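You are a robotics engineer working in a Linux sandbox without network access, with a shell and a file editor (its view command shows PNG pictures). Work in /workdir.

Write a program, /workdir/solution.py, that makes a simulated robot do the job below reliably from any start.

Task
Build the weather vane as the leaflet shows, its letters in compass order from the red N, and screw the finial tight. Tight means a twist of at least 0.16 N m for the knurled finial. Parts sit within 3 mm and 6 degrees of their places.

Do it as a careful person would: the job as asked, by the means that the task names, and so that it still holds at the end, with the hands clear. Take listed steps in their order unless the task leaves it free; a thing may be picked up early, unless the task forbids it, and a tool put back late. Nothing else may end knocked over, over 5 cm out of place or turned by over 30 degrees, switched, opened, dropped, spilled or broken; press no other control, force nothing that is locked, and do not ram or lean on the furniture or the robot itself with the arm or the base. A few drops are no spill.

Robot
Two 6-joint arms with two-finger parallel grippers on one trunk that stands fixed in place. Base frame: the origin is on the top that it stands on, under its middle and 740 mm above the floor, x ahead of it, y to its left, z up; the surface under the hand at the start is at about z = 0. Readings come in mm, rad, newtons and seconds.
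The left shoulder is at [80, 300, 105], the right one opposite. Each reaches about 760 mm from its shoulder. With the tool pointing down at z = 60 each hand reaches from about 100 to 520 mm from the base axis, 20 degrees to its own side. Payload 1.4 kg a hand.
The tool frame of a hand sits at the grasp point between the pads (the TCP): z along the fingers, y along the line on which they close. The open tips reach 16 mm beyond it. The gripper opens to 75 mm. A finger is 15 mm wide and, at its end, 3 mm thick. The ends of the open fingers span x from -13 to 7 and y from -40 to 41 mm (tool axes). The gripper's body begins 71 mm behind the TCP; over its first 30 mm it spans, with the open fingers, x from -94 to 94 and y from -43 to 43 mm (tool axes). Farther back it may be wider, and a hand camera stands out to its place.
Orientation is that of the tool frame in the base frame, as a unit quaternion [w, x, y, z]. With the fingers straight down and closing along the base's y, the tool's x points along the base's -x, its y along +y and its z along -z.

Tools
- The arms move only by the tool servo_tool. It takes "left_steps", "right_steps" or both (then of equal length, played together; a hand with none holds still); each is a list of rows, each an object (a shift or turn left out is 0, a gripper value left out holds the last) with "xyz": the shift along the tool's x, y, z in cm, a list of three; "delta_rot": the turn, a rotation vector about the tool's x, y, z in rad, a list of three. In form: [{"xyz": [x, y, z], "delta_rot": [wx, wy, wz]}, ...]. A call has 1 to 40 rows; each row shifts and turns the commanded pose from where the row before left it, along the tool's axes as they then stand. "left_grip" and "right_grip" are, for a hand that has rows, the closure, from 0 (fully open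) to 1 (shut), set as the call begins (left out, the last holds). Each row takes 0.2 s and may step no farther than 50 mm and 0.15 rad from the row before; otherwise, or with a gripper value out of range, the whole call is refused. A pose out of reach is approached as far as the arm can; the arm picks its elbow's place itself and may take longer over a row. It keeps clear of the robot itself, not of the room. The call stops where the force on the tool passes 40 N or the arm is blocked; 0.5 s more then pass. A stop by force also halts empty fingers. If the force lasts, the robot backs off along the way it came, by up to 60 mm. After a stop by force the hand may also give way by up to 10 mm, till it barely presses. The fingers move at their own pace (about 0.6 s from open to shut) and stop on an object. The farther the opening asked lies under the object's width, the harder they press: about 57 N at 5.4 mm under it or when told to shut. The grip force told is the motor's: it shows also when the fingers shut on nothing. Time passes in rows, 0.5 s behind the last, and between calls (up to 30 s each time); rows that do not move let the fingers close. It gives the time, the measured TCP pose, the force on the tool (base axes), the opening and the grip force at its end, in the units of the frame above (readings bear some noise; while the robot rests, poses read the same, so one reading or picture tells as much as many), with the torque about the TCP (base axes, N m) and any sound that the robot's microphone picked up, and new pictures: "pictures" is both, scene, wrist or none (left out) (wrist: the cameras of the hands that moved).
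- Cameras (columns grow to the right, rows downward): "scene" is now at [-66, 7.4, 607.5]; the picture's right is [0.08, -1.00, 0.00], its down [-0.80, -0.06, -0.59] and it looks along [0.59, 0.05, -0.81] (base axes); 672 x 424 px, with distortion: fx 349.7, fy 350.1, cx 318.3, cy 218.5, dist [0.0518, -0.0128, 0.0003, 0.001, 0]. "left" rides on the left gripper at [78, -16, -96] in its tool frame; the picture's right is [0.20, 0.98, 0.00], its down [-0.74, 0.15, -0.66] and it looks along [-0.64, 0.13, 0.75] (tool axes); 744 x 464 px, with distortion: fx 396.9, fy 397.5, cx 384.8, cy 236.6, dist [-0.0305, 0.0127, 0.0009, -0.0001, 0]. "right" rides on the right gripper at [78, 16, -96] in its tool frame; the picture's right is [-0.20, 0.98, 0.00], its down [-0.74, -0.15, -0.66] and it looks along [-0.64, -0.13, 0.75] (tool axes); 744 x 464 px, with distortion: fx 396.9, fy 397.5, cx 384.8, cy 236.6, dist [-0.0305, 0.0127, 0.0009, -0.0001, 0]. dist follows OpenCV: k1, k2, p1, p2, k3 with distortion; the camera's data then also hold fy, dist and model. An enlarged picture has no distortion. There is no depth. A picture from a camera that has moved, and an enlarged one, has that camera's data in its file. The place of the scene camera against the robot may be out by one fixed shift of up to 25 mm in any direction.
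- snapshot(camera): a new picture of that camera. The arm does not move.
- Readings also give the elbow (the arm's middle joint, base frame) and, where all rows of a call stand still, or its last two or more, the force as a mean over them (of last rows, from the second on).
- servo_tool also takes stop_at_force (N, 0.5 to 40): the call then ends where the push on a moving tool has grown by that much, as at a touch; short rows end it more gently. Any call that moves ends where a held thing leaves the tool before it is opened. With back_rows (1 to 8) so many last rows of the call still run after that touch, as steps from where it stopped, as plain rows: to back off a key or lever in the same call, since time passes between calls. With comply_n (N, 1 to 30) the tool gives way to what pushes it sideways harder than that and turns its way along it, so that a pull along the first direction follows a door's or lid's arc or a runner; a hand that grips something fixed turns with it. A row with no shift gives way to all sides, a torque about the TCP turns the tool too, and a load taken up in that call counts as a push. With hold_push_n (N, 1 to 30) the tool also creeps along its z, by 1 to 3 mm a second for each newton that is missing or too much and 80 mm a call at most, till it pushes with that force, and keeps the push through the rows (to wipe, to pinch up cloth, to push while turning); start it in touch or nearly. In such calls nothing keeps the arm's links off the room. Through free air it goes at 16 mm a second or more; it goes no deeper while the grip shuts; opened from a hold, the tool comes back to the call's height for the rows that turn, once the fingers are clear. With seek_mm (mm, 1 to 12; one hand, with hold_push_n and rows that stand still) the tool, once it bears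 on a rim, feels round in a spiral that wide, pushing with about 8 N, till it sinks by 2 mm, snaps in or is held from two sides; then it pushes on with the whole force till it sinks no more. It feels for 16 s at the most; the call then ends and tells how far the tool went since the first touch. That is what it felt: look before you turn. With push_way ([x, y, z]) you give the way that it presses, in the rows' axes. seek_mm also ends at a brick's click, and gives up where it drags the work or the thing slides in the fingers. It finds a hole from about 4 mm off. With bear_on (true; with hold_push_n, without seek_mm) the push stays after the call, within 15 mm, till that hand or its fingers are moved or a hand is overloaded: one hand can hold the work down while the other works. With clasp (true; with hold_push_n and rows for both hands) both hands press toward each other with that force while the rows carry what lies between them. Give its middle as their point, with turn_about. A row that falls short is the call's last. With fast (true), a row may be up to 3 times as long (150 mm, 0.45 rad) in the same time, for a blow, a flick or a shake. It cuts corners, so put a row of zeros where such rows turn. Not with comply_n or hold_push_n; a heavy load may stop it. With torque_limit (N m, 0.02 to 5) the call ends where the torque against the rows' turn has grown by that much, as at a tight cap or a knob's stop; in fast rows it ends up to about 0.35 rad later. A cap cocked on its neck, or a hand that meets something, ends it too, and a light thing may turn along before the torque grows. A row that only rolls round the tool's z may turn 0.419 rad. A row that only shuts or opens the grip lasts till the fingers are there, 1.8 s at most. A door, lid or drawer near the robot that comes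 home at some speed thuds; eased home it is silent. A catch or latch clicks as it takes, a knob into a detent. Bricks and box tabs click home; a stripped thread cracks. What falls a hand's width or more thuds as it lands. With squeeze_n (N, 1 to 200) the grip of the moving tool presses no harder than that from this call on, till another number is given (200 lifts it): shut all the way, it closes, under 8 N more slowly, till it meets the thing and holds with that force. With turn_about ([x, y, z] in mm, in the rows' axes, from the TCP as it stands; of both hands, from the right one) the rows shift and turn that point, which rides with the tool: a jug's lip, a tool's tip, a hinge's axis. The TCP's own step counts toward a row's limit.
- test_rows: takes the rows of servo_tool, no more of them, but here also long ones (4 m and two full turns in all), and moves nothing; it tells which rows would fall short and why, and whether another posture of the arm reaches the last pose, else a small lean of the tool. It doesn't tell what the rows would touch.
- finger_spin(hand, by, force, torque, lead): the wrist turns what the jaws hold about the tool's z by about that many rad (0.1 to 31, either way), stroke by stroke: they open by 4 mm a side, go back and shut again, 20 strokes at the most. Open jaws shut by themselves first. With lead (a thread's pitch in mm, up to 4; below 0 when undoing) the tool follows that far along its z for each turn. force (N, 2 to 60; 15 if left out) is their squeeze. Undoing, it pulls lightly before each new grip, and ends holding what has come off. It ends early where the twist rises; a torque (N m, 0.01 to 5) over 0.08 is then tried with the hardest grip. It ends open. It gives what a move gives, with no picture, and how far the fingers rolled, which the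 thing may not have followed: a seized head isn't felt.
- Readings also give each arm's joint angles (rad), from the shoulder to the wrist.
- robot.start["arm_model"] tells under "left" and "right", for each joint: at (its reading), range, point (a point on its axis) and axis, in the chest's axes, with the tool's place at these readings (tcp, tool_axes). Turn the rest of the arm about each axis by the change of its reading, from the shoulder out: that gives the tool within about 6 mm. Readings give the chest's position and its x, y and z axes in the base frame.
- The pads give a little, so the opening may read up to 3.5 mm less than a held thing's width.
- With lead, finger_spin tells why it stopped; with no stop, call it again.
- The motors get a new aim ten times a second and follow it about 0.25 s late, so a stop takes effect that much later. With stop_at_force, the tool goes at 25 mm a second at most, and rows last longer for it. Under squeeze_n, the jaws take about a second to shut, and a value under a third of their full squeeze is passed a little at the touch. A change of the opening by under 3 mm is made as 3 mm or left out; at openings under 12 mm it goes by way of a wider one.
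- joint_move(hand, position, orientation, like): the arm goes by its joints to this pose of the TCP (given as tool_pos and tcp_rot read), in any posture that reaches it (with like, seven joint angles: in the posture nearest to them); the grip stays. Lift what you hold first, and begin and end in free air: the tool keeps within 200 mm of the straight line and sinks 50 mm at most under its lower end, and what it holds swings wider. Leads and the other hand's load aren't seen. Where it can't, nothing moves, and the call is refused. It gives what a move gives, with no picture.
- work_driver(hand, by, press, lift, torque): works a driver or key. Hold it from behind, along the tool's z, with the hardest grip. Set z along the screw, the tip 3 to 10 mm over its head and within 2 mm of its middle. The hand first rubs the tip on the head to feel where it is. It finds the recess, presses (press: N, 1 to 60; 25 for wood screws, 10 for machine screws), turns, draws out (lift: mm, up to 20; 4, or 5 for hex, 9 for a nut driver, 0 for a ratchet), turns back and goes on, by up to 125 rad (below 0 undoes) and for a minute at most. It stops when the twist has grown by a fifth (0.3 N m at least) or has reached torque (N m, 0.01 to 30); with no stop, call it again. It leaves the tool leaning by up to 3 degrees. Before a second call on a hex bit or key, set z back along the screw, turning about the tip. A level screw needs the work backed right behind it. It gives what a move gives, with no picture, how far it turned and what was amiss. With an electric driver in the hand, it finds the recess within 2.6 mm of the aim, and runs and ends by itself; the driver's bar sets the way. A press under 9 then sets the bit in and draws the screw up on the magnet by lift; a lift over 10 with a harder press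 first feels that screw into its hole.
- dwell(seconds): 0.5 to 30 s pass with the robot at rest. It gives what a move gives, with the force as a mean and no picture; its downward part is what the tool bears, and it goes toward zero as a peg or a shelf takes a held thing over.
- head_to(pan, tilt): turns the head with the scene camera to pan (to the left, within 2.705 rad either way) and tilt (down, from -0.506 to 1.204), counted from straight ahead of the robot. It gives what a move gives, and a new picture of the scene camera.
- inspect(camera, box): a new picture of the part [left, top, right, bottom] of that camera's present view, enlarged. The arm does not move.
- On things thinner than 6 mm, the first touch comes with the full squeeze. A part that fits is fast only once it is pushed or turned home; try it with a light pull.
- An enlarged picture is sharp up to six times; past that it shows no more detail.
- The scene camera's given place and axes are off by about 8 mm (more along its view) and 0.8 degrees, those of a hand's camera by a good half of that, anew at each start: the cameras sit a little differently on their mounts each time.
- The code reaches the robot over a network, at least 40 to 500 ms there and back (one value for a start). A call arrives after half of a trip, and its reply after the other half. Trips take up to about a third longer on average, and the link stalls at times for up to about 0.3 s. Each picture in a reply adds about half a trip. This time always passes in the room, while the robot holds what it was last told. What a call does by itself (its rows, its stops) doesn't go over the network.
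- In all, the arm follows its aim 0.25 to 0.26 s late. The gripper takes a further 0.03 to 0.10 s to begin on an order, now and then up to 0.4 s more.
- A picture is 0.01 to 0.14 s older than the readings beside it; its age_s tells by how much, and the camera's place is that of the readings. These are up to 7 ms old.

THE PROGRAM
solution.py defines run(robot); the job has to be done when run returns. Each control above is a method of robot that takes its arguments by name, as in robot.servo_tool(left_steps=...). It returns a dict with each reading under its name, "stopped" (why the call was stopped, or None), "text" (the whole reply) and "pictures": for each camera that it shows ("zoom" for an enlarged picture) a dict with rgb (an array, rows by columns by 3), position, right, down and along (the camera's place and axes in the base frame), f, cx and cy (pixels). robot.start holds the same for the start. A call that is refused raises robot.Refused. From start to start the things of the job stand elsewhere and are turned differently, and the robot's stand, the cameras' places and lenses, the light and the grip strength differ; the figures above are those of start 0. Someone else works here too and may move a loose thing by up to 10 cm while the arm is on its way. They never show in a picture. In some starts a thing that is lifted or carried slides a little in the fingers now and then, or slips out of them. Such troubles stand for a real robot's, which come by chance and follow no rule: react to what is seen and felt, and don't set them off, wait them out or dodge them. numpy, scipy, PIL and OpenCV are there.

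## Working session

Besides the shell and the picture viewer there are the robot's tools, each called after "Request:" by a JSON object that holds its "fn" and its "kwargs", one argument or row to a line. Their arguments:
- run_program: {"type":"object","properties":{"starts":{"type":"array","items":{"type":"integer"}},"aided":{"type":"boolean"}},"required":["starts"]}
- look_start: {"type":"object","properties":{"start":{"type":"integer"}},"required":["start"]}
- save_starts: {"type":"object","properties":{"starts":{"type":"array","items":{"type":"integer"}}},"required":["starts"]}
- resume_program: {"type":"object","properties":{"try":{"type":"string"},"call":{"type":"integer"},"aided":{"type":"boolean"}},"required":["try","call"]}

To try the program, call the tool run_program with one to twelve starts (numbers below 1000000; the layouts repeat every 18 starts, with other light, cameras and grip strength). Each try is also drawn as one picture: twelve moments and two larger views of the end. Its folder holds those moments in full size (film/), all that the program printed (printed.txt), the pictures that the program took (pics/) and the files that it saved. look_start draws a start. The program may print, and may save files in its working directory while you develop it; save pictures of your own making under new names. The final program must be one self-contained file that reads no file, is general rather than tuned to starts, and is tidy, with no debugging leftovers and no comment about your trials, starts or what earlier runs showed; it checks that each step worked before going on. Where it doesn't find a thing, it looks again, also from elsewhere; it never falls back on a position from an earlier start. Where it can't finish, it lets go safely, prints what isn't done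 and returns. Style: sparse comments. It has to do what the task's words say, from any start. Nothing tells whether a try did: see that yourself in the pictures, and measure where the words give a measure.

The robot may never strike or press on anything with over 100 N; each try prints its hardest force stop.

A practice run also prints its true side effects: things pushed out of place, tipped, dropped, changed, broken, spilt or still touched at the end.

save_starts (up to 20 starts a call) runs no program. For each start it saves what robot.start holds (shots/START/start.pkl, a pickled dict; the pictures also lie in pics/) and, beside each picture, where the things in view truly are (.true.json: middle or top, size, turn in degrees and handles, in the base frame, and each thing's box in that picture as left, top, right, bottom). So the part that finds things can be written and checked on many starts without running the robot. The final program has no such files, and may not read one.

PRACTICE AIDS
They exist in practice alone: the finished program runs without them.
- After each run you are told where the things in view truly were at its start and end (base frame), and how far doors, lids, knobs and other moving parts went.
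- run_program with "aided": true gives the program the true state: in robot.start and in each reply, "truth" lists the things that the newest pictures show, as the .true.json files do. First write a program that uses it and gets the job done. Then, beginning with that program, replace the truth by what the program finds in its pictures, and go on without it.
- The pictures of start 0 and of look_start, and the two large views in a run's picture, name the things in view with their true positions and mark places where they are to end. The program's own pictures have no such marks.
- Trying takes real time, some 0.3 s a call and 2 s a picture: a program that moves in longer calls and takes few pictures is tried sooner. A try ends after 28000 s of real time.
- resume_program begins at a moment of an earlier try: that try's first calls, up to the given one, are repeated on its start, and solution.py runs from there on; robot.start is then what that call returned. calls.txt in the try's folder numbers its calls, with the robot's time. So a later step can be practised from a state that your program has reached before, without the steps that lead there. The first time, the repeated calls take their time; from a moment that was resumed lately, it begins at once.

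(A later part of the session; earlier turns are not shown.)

View /tmp/m.png

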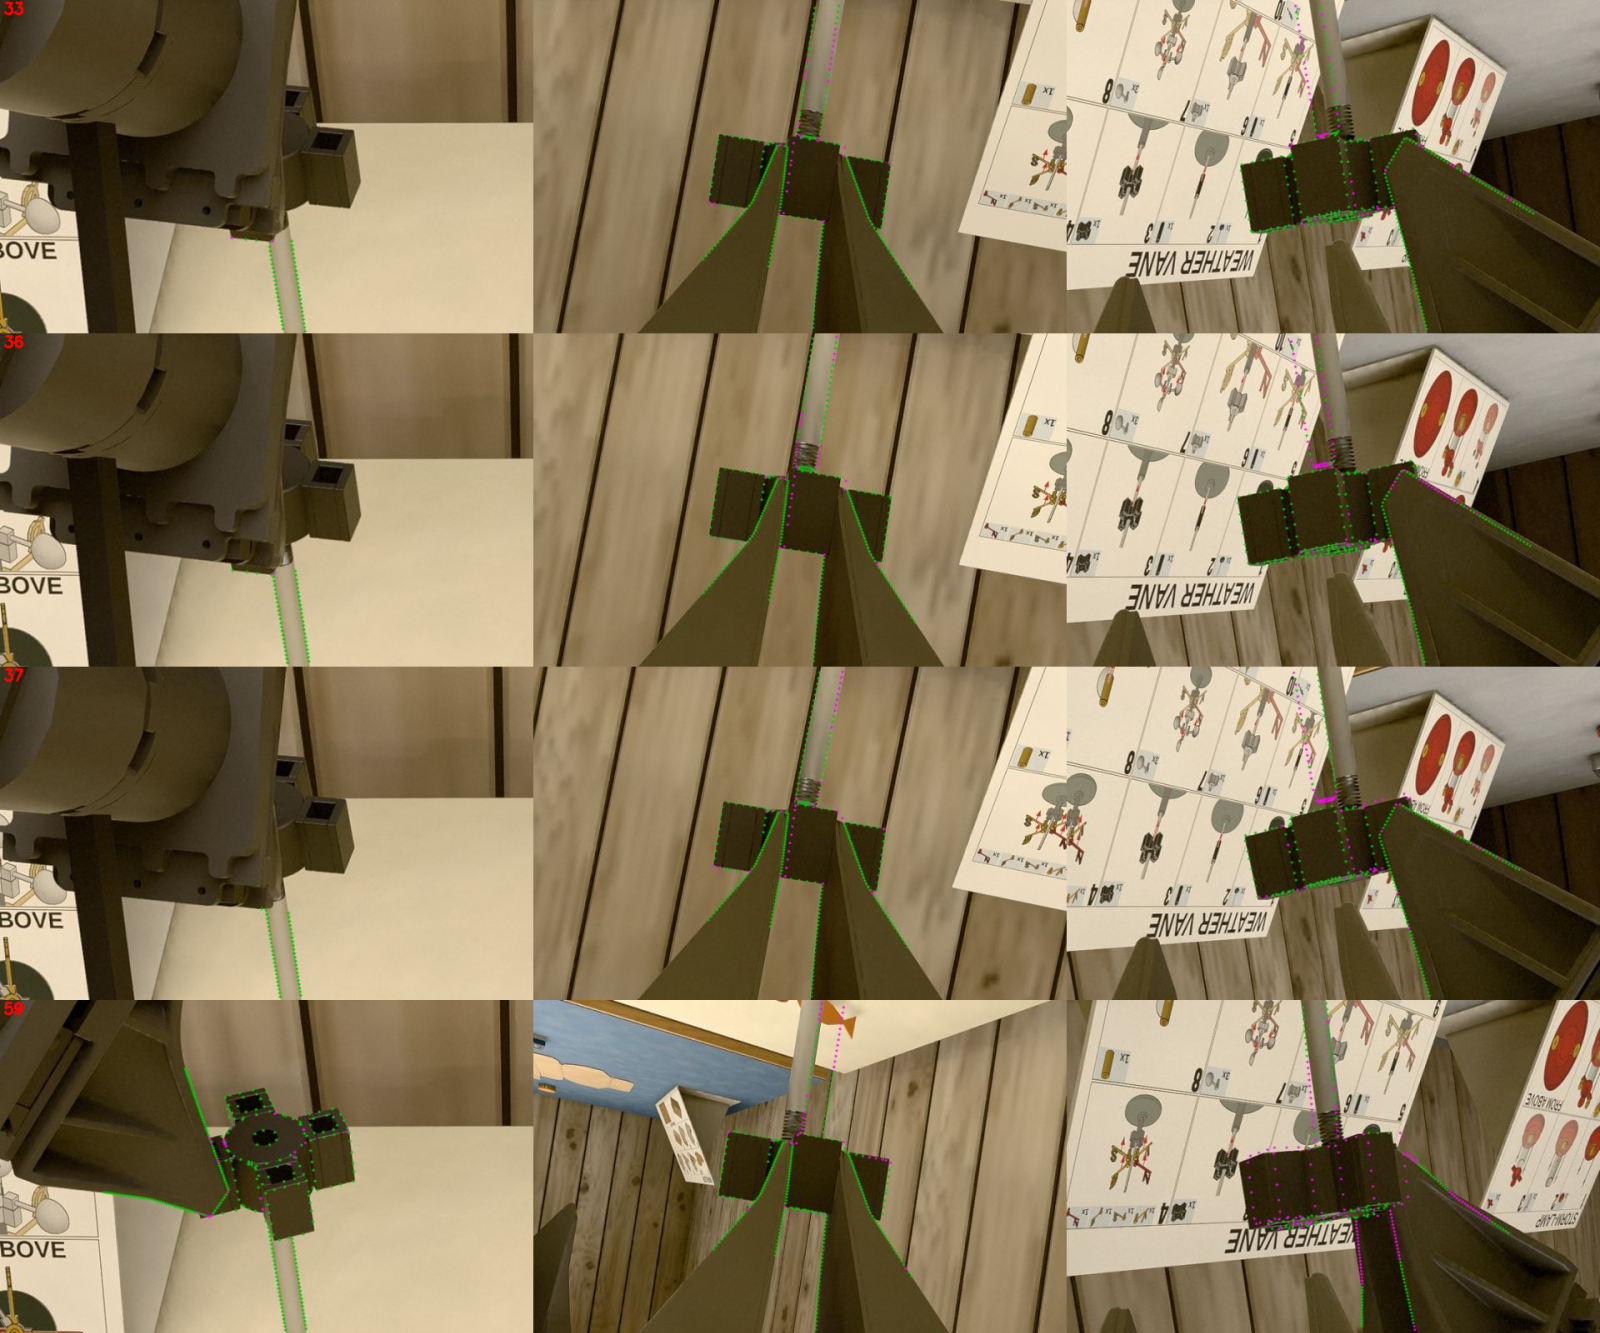

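```bash
cd /workdir; ls; wc -l src/*; cat build.sh; cat src/a_* src/b_* src/c_*
```

```text
bak
build.sh
dev
pics
runs
shots
solution.py
src
start0
survey
sv
   162 src/a_kin.py
   114 src/b_solid.py
   162 src/c_parts.py
   178 src/d_hand.py
   253 src/e_fit.py
   234 src/f_rig.py
   333 src/g_find.py
   152 src/h_bench.py
   243 src/i_plan.py
   183 src/j_look.py
   336 src/k_work.py
   218 src/l_build.py
  2568 total
#!/bin/bash
cd /workdir
if [ "$1" = final ]; then cat src/*.py | grep -v '#dbg$' > solution.py; else cat src/*.py dev/hooks.py "$@" > solution.py; fi
"""Builds the weather vane: sleeves, hubs, letters, cups and fish go onto the mast, then the finial is screwed tight."""
import math
from collections import Counter

import numpy as np
import cv2
from scipy import ndimage
from scipy.spatial import ConvexHull, cKDTree
from scipy.spatial.transform import Rotation as Rot

EX, EY, EZ = np.eye(3)
PI, DEG = math.pi, math.pi / 180
SIDE = {'left': 1.0, 'right': -1.0}
OTHER = {'left': 'right', 'right': 'left'}


# ---------------------------------------------------------------- geometry (poses are 4x4, singly or in stacks)

def vec(*a):
    return np.array(a, float)


def norm(v):
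    return float(np.linalg.norm(v))


def unit(v):
    v = np.asarray(v, float)
    return v / (np.linalg.norm(v, axis=-1, keepdims=True) + 1e-12)


def wrap(a, period=2 * PI):
    return (a + period / 2) % period - period / 2


def rot(v):
    return cv2.Rodrigues(np.asarray(v, float).reshape(3, 1))[0]


def rotvec(R):
    return Rot.from_matrix(R).as_rotvec()


def spin(axis, a):
    R, i, j = np.zeros(np.shape(a) + (3, 3)), (axis + 1) % 3, (axis + 2) % 3
    R[..., axis, axis] = 1
    R[..., i, i] = R[..., j, j] = np.cos(a)
    R[..., j, i] = np.sin(a)
    R[..., i, j] = -R[..., j, i]
    return R


def rx(a):
    return spin(0, a)


def ry(a):
    return spin(1, a)


def rz(a):
    return spin(2, a)


def pose(p=(0, 0, 0), R=np.eye(3)):
    T = np.zeros(np.broadcast_shapes(np.shape(p)[:-1], np.shape(R)[:-2]) + (4, 4))
    T[..., :3, :3], T[..., :3, 3], T[..., 3, 3] = R, p, 1
    return T


def inv(T):
    R = np.swapaxes(T[..., :3, :3], -1, -2)
    return pose(-(R @ T[..., :3, 3:])[..., 0], R)


def apply(T, P):
    if T.ndim == 2:
        return np.asarray(P, float) @ T[:3, :3].T + T[:3, 3]
    return np.asarray(P, float) @ np.swapaxes(T[:, :3, :3], 1, 2) + T[:, None, :3, 3]


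def shifted(T, d):
    return pose(T[..., :3, 3] + d, T[..., :3, :3])


def turning(R, about):
    return pose(about - R @ about, R)


def tool_rot(azimuth, lean=0.0, roll=0.0):
    """Fingers down, swung out by lean toward azimuth, then rolled about their own axis."""
    return rz(azimuth) @ ry(PI - lean) @ rz(roll)


def heading(v):
    return np.arctan2(v[..., 1], v[..., 0])


def between(A, B, n):
    """n + 1 poses on the straight way from A to B."""
    t = np.linspace(0, 1, n + 1)[:, None]
    R = A[:3, :3] @ Rot.from_rotvec(t * rotvec(A[:3, :3].T @ B[:3, :3])).as_matrix()
    return pose(A[:3, 3] + t * (B[:3, 3] - A[:3, 3]), R)


def apart(A, B):
    return norm(A[:3, 3] - B[:3, 3]), norm(rotvec(A[:3, :3].T @ B[:3, :3]))


def grid(*axes):
    return [a.ravel() for a in np.meshgrid(*axes, indexing='ij')]


# ---------------------------------------------------------------- arm kinematics

BASE = {hand: vec(60, 300 * s, 0) for hand, s in SIDE.items()}
SHOULDER_R, SHOULDER_Z = 20.0, 104.9
UPPER, FORE, FORE_BEND, WRIST = 264.05, 252.25, 0.2400, 73.9
TCP_IN_WRIST = vec(44.0, 0.0, 166.35)
Q_LOW = vec(-2.583, -1.536, FORE_BEND + 0.2, -1.536, -1.536, -2.059)
Q_HIGH = vec(2.583, 2.059, 3.054, 1.536, 1.536, 2.059)


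def arm_points(hand, q):
    """Shoulder, elbow, wrist pitch joint, the wrist's pose before its yaw and roll, and the tool's pose."""
    q0, q1, q2, q3, q4, q5 = np.moveaxis(q, -1, 0)
    A = rz(q0)
    s = BASE[hand] + A @ vec(SHOULDER_R, 0, SHOULDER_Z)
    e = s + (A @ ry(q1))[..., 2] * UPPER
    w = e + (A @ ry(q1 + q2 - FORE_BEND))[..., 2] * FORE
    H = A @ ry(q1 + q2 + q3)
    c = w + H[..., 2] * WRIST
    R = H @ rx(q4) @ rz(q5)
    return s, e, w, pose(c, H), pose(c + R @ TCP_IN_WRIST, R)


def fk(hand, q):
    return arm_points(hand, q)[4]


def ik(hand, T):
    """Joint angles; a pose out of reach gets an elbow angle beyond its range."""
    R = T[..., :3, :3]
    c = T[..., :3, 3] - R @ TCP_IN_WRIST - BASE[hand]
    q0 = heading(c)
    M = rz(-q0) @ R
    pitch = wrap(np.arctan2(M[..., 0, 2], M[..., 2, 2]) - 2.6) + 2.6
    r = np.hypot(c[..., 0], c[..., 1]) - SHOULDER_R - WRIST * np.sin(pitch)
    z = c[..., 2] - SHOULDER_Z - WRIST * np.cos(pitch)
    b = np.arccos(np.clip((r * r + z * z - UPPER ** 2 - FORE ** 2) / (2 * UPPER * FORE), -1, 1))
    q1 = np.arctan2(r, z) - np.arctan2(FORE * np.sin(b), UPPER + FORE * np.cos(b))
    q2 = b + FORE_BEND
    q4 = -np.arcsin(np.clip(M[..., 1, 2], -1, 1))
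    return np.stack([q0, q1, q2, pitch - q1 - q2, q4, np.arctan2(M[..., 1, 0], M[..., 1, 1])], -1)


def joint_margin(q):
    """Angle to the nearest joint limit; near the wrist's lock and the base's axis it counts for less."""
    margin = np.minimum(q - Q_LOW, Q_HIGH - q).min(-1)
    pitch = q[..., 1:4].sum(-1)
    out = SHOULDER_R + UPPER * np.sin(q[..., 1]) + FORE * np.sin(q[..., 1] + q[..., 2] - FORE_BEND) + WRIST * np.sin(pitch)
    return np.minimum(np.minimum(margin, 1.3 - abs(q[..., 4])), (out - 40) / 300)


# ---------------------------------------------------------------- solids

class Piece:
    """A convex piece: its planes, and its edges with the normals on either side."""

    def __init__(self, points):
        points = np.asarray(points, float)
        hull = ConvexHull(points)
        self.points = points[hull.vertices]
        self.planes = hull.equations[np.unique(np.round(hull.equations, 4), axis=0, return_index=True)[1]]
        self.centre = (self.points.min(0) + self.points.max(0)) / 2
        self.radius = float(np.linalg.norm(self.points - self.centre, axis=1).max())
        f, k = np.nonzero(hull.neighbors > np.arange(len(hull.simplices))[:, None])
        na, nb = hull.equations[f, :3], hull.equations[hull.neighbors[f, k], :3]
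        bent = (na * nb).sum(1) < 0.99995
        a, b = points[hull.simplices[f, (k + 1) % 3]], points[hull.simplices[f, (k + 2) % 3]]
        self.edges = a[bent], b[bent], na[bent], nb[bent]

    def depth(self, P):
        return (P @ self.planes[:, :3].T + self.planes[:, 3]).max(1)


def box(centre, size, R=np.eye(3)):
    corners = np.array([(x, y, z) for x in (-1, 1) for y in (-1, 1) for z in (-1, 1)]) * size / 2
    return Piece(corners @ R.T + centre)


def ring(r, z, n):
    a = np.arange(n) * 2 * PI / n
    r = r * (1 + 0.25 * (PI / n) ** 2)
    return np.c_[r * np.cos(a), r * np.sin(a), np.full(n, float(z))]


def lathe(profile, n=32, T=np.eye(4)):
    return Piece(apply(T, np.vstack([ring(r, z, n) for r, z in profile])))


def rod(x0, x1, z, r):
    return lathe([(r, x0), (r, x1)], 20, pose((0, 0, z), ry(PI / 2)))


def plate(outline, thick):
    return Piece([(x, y, z) for x, z in outline for y in (-thick / 2, thick / 2)])


def stroke(a, b, width, thick):
    a, b = vec(*a), vec(*b)
    t = unit(b - a)
    n = vec(-t[1], t[0]) * width / 2
    return plate([a - n, a + n, b + n, b - n], thick)


class Solid:
    """Convex pieces, plus outlines (points, normal) drawn on their faces, such as the mouths of holes."""

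    def __init__(self, pieces, marks=(), step=1.2):
        self.pieces = pieces
        self.points = np.vstack([p.points for p in pieces])
        self.centre = (self.points.min(0) + self.points.max(0)) / 2
        self.radius = float(np.linalg.norm(self.points - self.centre, axis=1).max())
        sets = [p.edges + (np.full(len(p.edges[0]), i),) for i, p in enumerate(pieces)]
        for loop, n in marks:
            loop = np.asarray(loop, float)
            owner = int(np.argmin([abs(p.depth(loop).max()) for p in pieces]))
            n = np.tile(n, (len(loop), 1))
            sets.append((loop, np.roll(loop, 1, 0), n, n, np.full(len(loop), owner)))
        a, b, na, nb, owner = (np.concatenate(x) for x in zip(*sets))
        length = np.linalg.norm(b - a, axis=1)
        count = np.maximum(1, np.round(length / step)).astype(int)
        e = np.repeat(np.arange(len(a)), count)
        s = (np.arange(len(e)) - np.repeat(np.cumsum(count) - count, count) + 0.5) / count[e]
        P = a[e] + (b - a)[e] * s[:, None]
        keep = np.ones(len(P), bool)
        for i, p in enumerate(pieces):
            keep &= (owner[e] == i) | (p.depth(P) > 0.05)
        e = e[keep]
        self.P, self.tangent = P[keep], ((b - a) / length[:, None])[e]
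        self.na, self.nb, self.owner, self.length = na[e], nb[e], owner[e], (length / count)[e]
        bend = (self.na * self.nb).sum(1)
        self.sharp = (bend < 0.75) | (bend > 0.99999)
        self.exact = np.ones(len(e), bool)
        self.da, self.db = (self.na * self.P).sum(1), (self.nb * self.P).sum(1)

    def edges_from(self, eye):
        """Indices of the edge points that face an eye, and which of them lie on the outline."""
        fa, fb = self.na @ eye > self.da, self.nb @ eye > self.db
        rim = fa != fb
        i = np.nonzero((rim | (self.sharp & fa)) & self.exact)[0]
        return i, rim[i]

    def hides(self, eye, P, owner=None, grow=-0.05):
        hidden = np.zeros(len(P), bool)
        D = eye - P
        dd = (D * D).sum(1)

        def near(c, r):
            t = np.clip(((c - P) * D).sum(1) / dd, 0, 1)
            return ((P + D * t[:, None] - c) ** 2).sum(1) < (r + max(grow, 0)) ** 2

        if not near(self.centre, self.radius).any():
            return hidden
        for k, p in enumerate(self.pieces):
            test = near(p.centre, p.radius) & ~hidden
            if owner is not None:
                test &= owner != k
            i = np.nonzero(test)[0]
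            if len(i):
                out = P[i] @ p.planes[:, :3].T + p.planes[:, 3] - grow
                rate = D[i] @ p.planes[:, :3].T + 1e-9
                t = -out / rate
                hidden[i] = np.where(rate < 0, t, 0).max(1) < np.where(rate > 0, t, 1).min(1)
        return hidden


# ---------------------------------------------------------------- the parts (mm; origin on the bore or peg, at the seat)

MAST_TOP, COLLAR, BORE = 252.0, 30.0, 4.4
HUB_HEIGHT, SOCKET_R, PEG = 22.0, 21.3, 18.0
RACK_SEATS = [vec(-20, y, 32) for y in (-96, -32, 32, 96)]


def drum(r, z0, z1, bevel=0.6, n=40):
    return lathe([(r - bevel, z0), (r, z0 + bevel), (r, z1 - bevel), (r - bevel, z1)], n)


def square(centre, width):
    return np.array([(-1, -1, 0), (1, -1, 0), (1, 1, 0), (-1, 1, 0)]) * width / 2 + centre


def beads(a, b, r):
    """Balls (x, y, z, radius) along a line: the shape that is kept clear of."""
    n = int(norm(vec(*b) - a) / max(r, 4.0)) + 2
    return np.c_[np.linspace(a, b, n), np.full(n, float(r))]


def bore_marks(height):
    return [(ring(BORE, height, 24), EZ), (ring(BORE, 0, 24), -EZ)]


def pegged(width):
    peg = Piece([(x * w, y * w, z) for x in (-1, 1) for y in (-1, 1) for w, z in ((4, 0), (4, 2 - PEG), (2.5, -PEG))])
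    return [box((0, 0, 7), vec(width, width, 14)), peg], [beads((0, 0, 6.5), (0, 0, 7.5), 7.5), beads((0, 0, -4), (0, 0, -14), 4.6)]


class Kind:
    def __init__(self, name, colour, pieces, balls, marks=(), step=1.2):
        self.name, self.colour = name, colour
        self.solid = Solid(pieces, marks, step)
        self.balls = np.vstack(balls).astype(float)


def make_sleeve(name, colour, height):
    return Kind(name, colour, [drum(9, 0, height)], [beads((0, 0, 8), (0, 0, height - 8), 9.5)], bore_marks(height))


def make_hub(name, colour, ways):
    turns = [rz(k * 2 * PI / ways) for k in range(ways)]
    pieces = [drum(14.5, 0, HUB_HEIGHT)] + [box(R @ vec(SOCKET_R, 0, 11), vec(14.6, 14.6, HUB_HEIGHT), R) for R in turns]
    marks = bore_marks(HUB_HEIGHT) + [(square(vec(SOCKET_R, 0, HUB_HEIGHT), 8.7) @ R.T, EZ) for R in turns]
    balls = [beads(R @ vec(r, 0, 7), R @ vec(r, 0, 15), 8.3) for R in turns for r in (7, SOCKET_R)]
    return Kind(name, colour, pieces, balls, marks)


def make_letter(name, colour, *lines):
    pieces, balls = pegged(12.6)
    pieces.append(rod(6.3, 85, 7, 3))
    balls.append(beads((10, 0, 7), (82, 0, 7), 3))
    for line in lines:
        for a, b in zip(line, line[1:]):
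            pieces.append(stroke(a, b, 5, 4))
            balls.append(beads((a[0], 0, a[1]), (b[0], 0, b[1]), 2.8))
    return Kind(name, colour, pieces, balls)


def make_cup():
    pieces, balls = pegged(12.3)
    bowl = pose((56.8, 3, 7), rx(PI / 2))
    pieces += [rod(6.1, 36.3, 7, 3), lathe([(21 * math.cos(a), 21 * math.sin(a)) for a in np.linspace(0, 1.5, 9)], 32, bowl)]
    balls += [beads((9, 0, 7), (36, 0, 7), 3), [(56.8, -6, 7, 12)],
              np.c_[apply(bowl, ring(16.5, 4, 14)), np.full(14, 5)], np.c_[apply(bowl, ring(11, 11, 8)), np.full(8, 5.5)]]
    return Kind('wind cup', 'steel', pieces, balls, [(apply(bowl, ring(19.9, 0, 40)), EY)])


def make_fish():
    def both(points):
        return [(x, 13 + s * z) for x, z in points for s in (1, -1)]

    pieces = [drum(10, 0, 26), rod(-24, 77, 13, 3), plate(both([(77, 12), (106, 0.1)]), 5),
              plate(both([(-23.5, 3), (-31, 11), (-53, 18), (-79.5, 14), (-104, 2.7)]), 1.8),
              plate(both([(-104, 2.7), (-124, 17)]), 1.8)]
    balls = [beads((0, 0, 8), (0, 0, 18), 10.5), beads((-120, 0, 13), (-13, 0, 13), 3), beads((13, 0, 13), (103, 0, 13), 3)]
    for s in (1, -1):
        for line in ([(-32, 8), (-53, 15), (-79, 11), (-97, 3)], [(-111, 4), (-122, 14)], [(79, 9), (95, 2)]):
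            balls += [beads((a[0], 0, 13 + s * a[1]), (b[0], 0, 13 + s * b[1]), 3) for a, b in zip(line, line[1:])]
    return Kind('fish pointer', 'copper', pieces, balls, bore_marks(26), 1.6)


def make_finial():
    pieces = [drum(8, 0, 5, 0.5, 32), lathe([(13.4, 5.4), (14, 6), (14, 15.8), (13.4, 16.4), (5, 19)], 40),
              lathe([(5, 19), (3.2, 22.3)], 20), lathe([(3.2, 22.3), (6.1, 25), (6.7, 27), (6, 29), (2.8, 34.2)], 20),
              lathe([(2.8, 34.2), (0.9, 42)], 12)]
    balls = [np.c_[ring(8.5, 11, 10), np.full(10, 6)], [(0, 0, 7, 8), (0, 0, 27, 7), (0, 0, 34, 3), (0, 0, 39, 3)]]
    return Kind('finial', 'brass', pieces, balls, [(ring(4.3, 0, 24), -EZ)], 1.0)


def make_foot():
    pieces = [lathe([(68, 3), (68, 10.8), (66.8, 12), (17, 21.6)], 96), lathe([(17, 21.6), (17, COLLAR)], 40),
              lathe([(4, COLLAR), (4, 241), (3.8, 241.5), (3.8, 250.8), (2.9, MAST_TOP)], 24)]
    balls = [np.c_[ring(r, z, n), np.full(n, 9)] for r, z, n in ((61, 6, 36), (45, 8, 24), (30, 11, 16), (10, 22, 6))]
    return Kind('foot', 'green', pieces, balls + [beads((0, 0, COLLAR), (0, 0, MAST_TOP - 3), 4.2)], step=2.0)


def make_rack(name, sockets, posts):
    pieces = [box((0, 0, 6), vec(100, 250, 12))] + [box((x, y, 22), vec(14.6, 14.6, 20)) for x, y, _ in RACK_SEATS[:sockets]]
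    balls = [beads((x, -119, 5.5), (x, 119, 5.5), 7.5) for x in np.linspace(-44, 44, 11)]
    balls += [beads((x, y, 17), (x, y, 25), 8.3) for x, y, _ in RACK_SEATS[:sockets]]
    for x, y in posts:
        pieces += [lathe(profile, 20, pose((x, y, 0))) for profile in ([(10, 12), (10, 22)], [(3.7, 22), (3.7, 44)])]
        balls += [[(x, y, 15, 11)], beads((x, y, 26), (x, y, 41), 4)]
    return Kind(name, 'wood', pieces, balls, step=2.5)


def make_leaflet():
    lean = pose(R=ry(30 * DEG))
    balls = [beads(apply(lean, (6, -205, z)), apply(lean, (6, 205, z)), 10) for z in np.arange(6, 297, 14)]
    border = apply(lean, [(0, -202, 10), (0, 202, 10), (0, 202, 262), (0, -202, 262)])
    return Kind('leaflet', 'paper', [box(apply(lean, (1, 0, 149.5)), vec(2, 419, 297), lean[:3, :3])], balls, [(border, -lean[:3, 0])], 4)


def make_base_plate():
    rim = [ring(9.3, z, 16) + (25.2 * s, 90 * t, 0) for s in (1, -1) for t in (1, -1) for z in (0.8, 1)]
    return Solid([Piece(np.vstack(rim))], [(ring(2.7, 1, 12) + (19.5, y, 0), EZ) for y in (-89.7, -49.7, 49.7, 89.7)])


S_HALF = [(10.5, 11), (4.4, 15.5), (-3.7, 15.5), (-10, 12), (-11, 6.5), (-7.5, 2)]
LONG_SLEEVE, BRASS_SLEEVE = make_sleeve('long sleeve', 'dark', 50), make_sleeve('brass sleeve', 'brass', 40)
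HUB4, HUB3 = make_hub('four-way hub', 'dark', 4), make_hub('three-way hub', 'steel', 3)
CUP, FISH, FINIAL, FOOT = make_cup(), make_fish(), make_finial(), make_foot()
BOSS = Kind('boss', 'copper', [drum(10, 0, 26)], [beads((0, 0, 8), (0, 0, 18), 10.5)])
LETTER_RACK, CUP_RACK = make_rack('letter rack', 4, []), make_rack('cup rack', 3, [(20, 96)])
STACK = LONG_SLEEVE, HUB4, LONG_SLEEVE, HUB3, BRASS_SLEEVE, FISH, FINIAL
SEATS, WAYS = COLLAR + np.cumsum([0, 50, HUB_HEIGHT, 50, HUB_HEIGHT, 40, 27.5]), {HUB4: 4, HUB3: 3}
ROUND = LONG_SLEEVE, BRASS_SLEEVE, FINIAL
LEAFLET, BASE_PLATE = make_leaflet(), make_base_plate()
# clockwise as seen from above
LETTERS = [make_letter('north letter', 'red', [(57.7, 44.6), (57.7, 11.8), (82.3, 44.6), (82.3, 11.8)]),
           make_letter('east letter', 'brass', [(67.7 + 11.8 * math.cos(a), 28 + 16 * math.sin(a)) for a in np.arange(13) * PI / 6],
                       [(53.4, 10.8), (82, 45.2)]),
           make_letter('south letter', 'brass', [(69 + x, 28.3 + z) for x, z in S_HALF + [(-x, -z) for x, z in S_HALF[::-1]]]),
           make_letter('west letter', 'brass', [(55.2, 44.6), (68.7, 12.2), (82.2, 44.6)])]


def tipped(*ups):
    """Attitudes that bring these directions of a part to the top."""
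    return [Rot.align_vectors([EZ], [unit(up)])[0].as_matrix() for up in ups]


def any_way_up(n):
    z, a = (np.arange(n) + 0.5) * 2 / n - 1, np.arange(n) * 2.39996
    return tipped(*np.c_[np.sqrt(1 - z * z) * np.cos(a), np.sqrt(1 - z * z) * np.sin(a), z])


# how each kind comes to rest on the table, how it may lean on other things, and the turn after which it looks the same
for kinds, rests, leans, period in (
        ([LONG_SLEEVE, BRASS_SLEEVE], tipped(EZ, EX), tipped((1, 0, 0.4)), PI),
        ([HUB4], tipped(EZ), any_way_up(60)[26:], PI / 2),
        ([HUB3], tipped(EZ), any_way_up(60)[26:], 2 * PI / 3),
        ([CUP], tipped((0.2, 1, 0)), any_way_up(90), 2 * PI),
        ([FISH], tipped((0.04, 0, 1), (0.07, 1, 0), (0.07, -1, 0)), tipped(*[(x, math.cos(a), math.sin(a)) for x in (-0.17, 0, 0.17) for a in np.arange(12) * PI / 6]), 2 * PI),
        ([FINIAL], tipped(EX, EZ), tipped((1, 0, -0.5), (1, 0, 0.5), (1, 0, 1)), 2 * PI),
        (LETTERS, tipped(EY, -EY), any_way_up(60), 2 * PI),
        ([LETTER_RACK, CUP_RACK, FOOT, LEAFLET], tipped(EZ), [], 2 * PI)):
    for kind in kinds:
        kind.rests, kind.leans, kind.period = rests, leans, period
```

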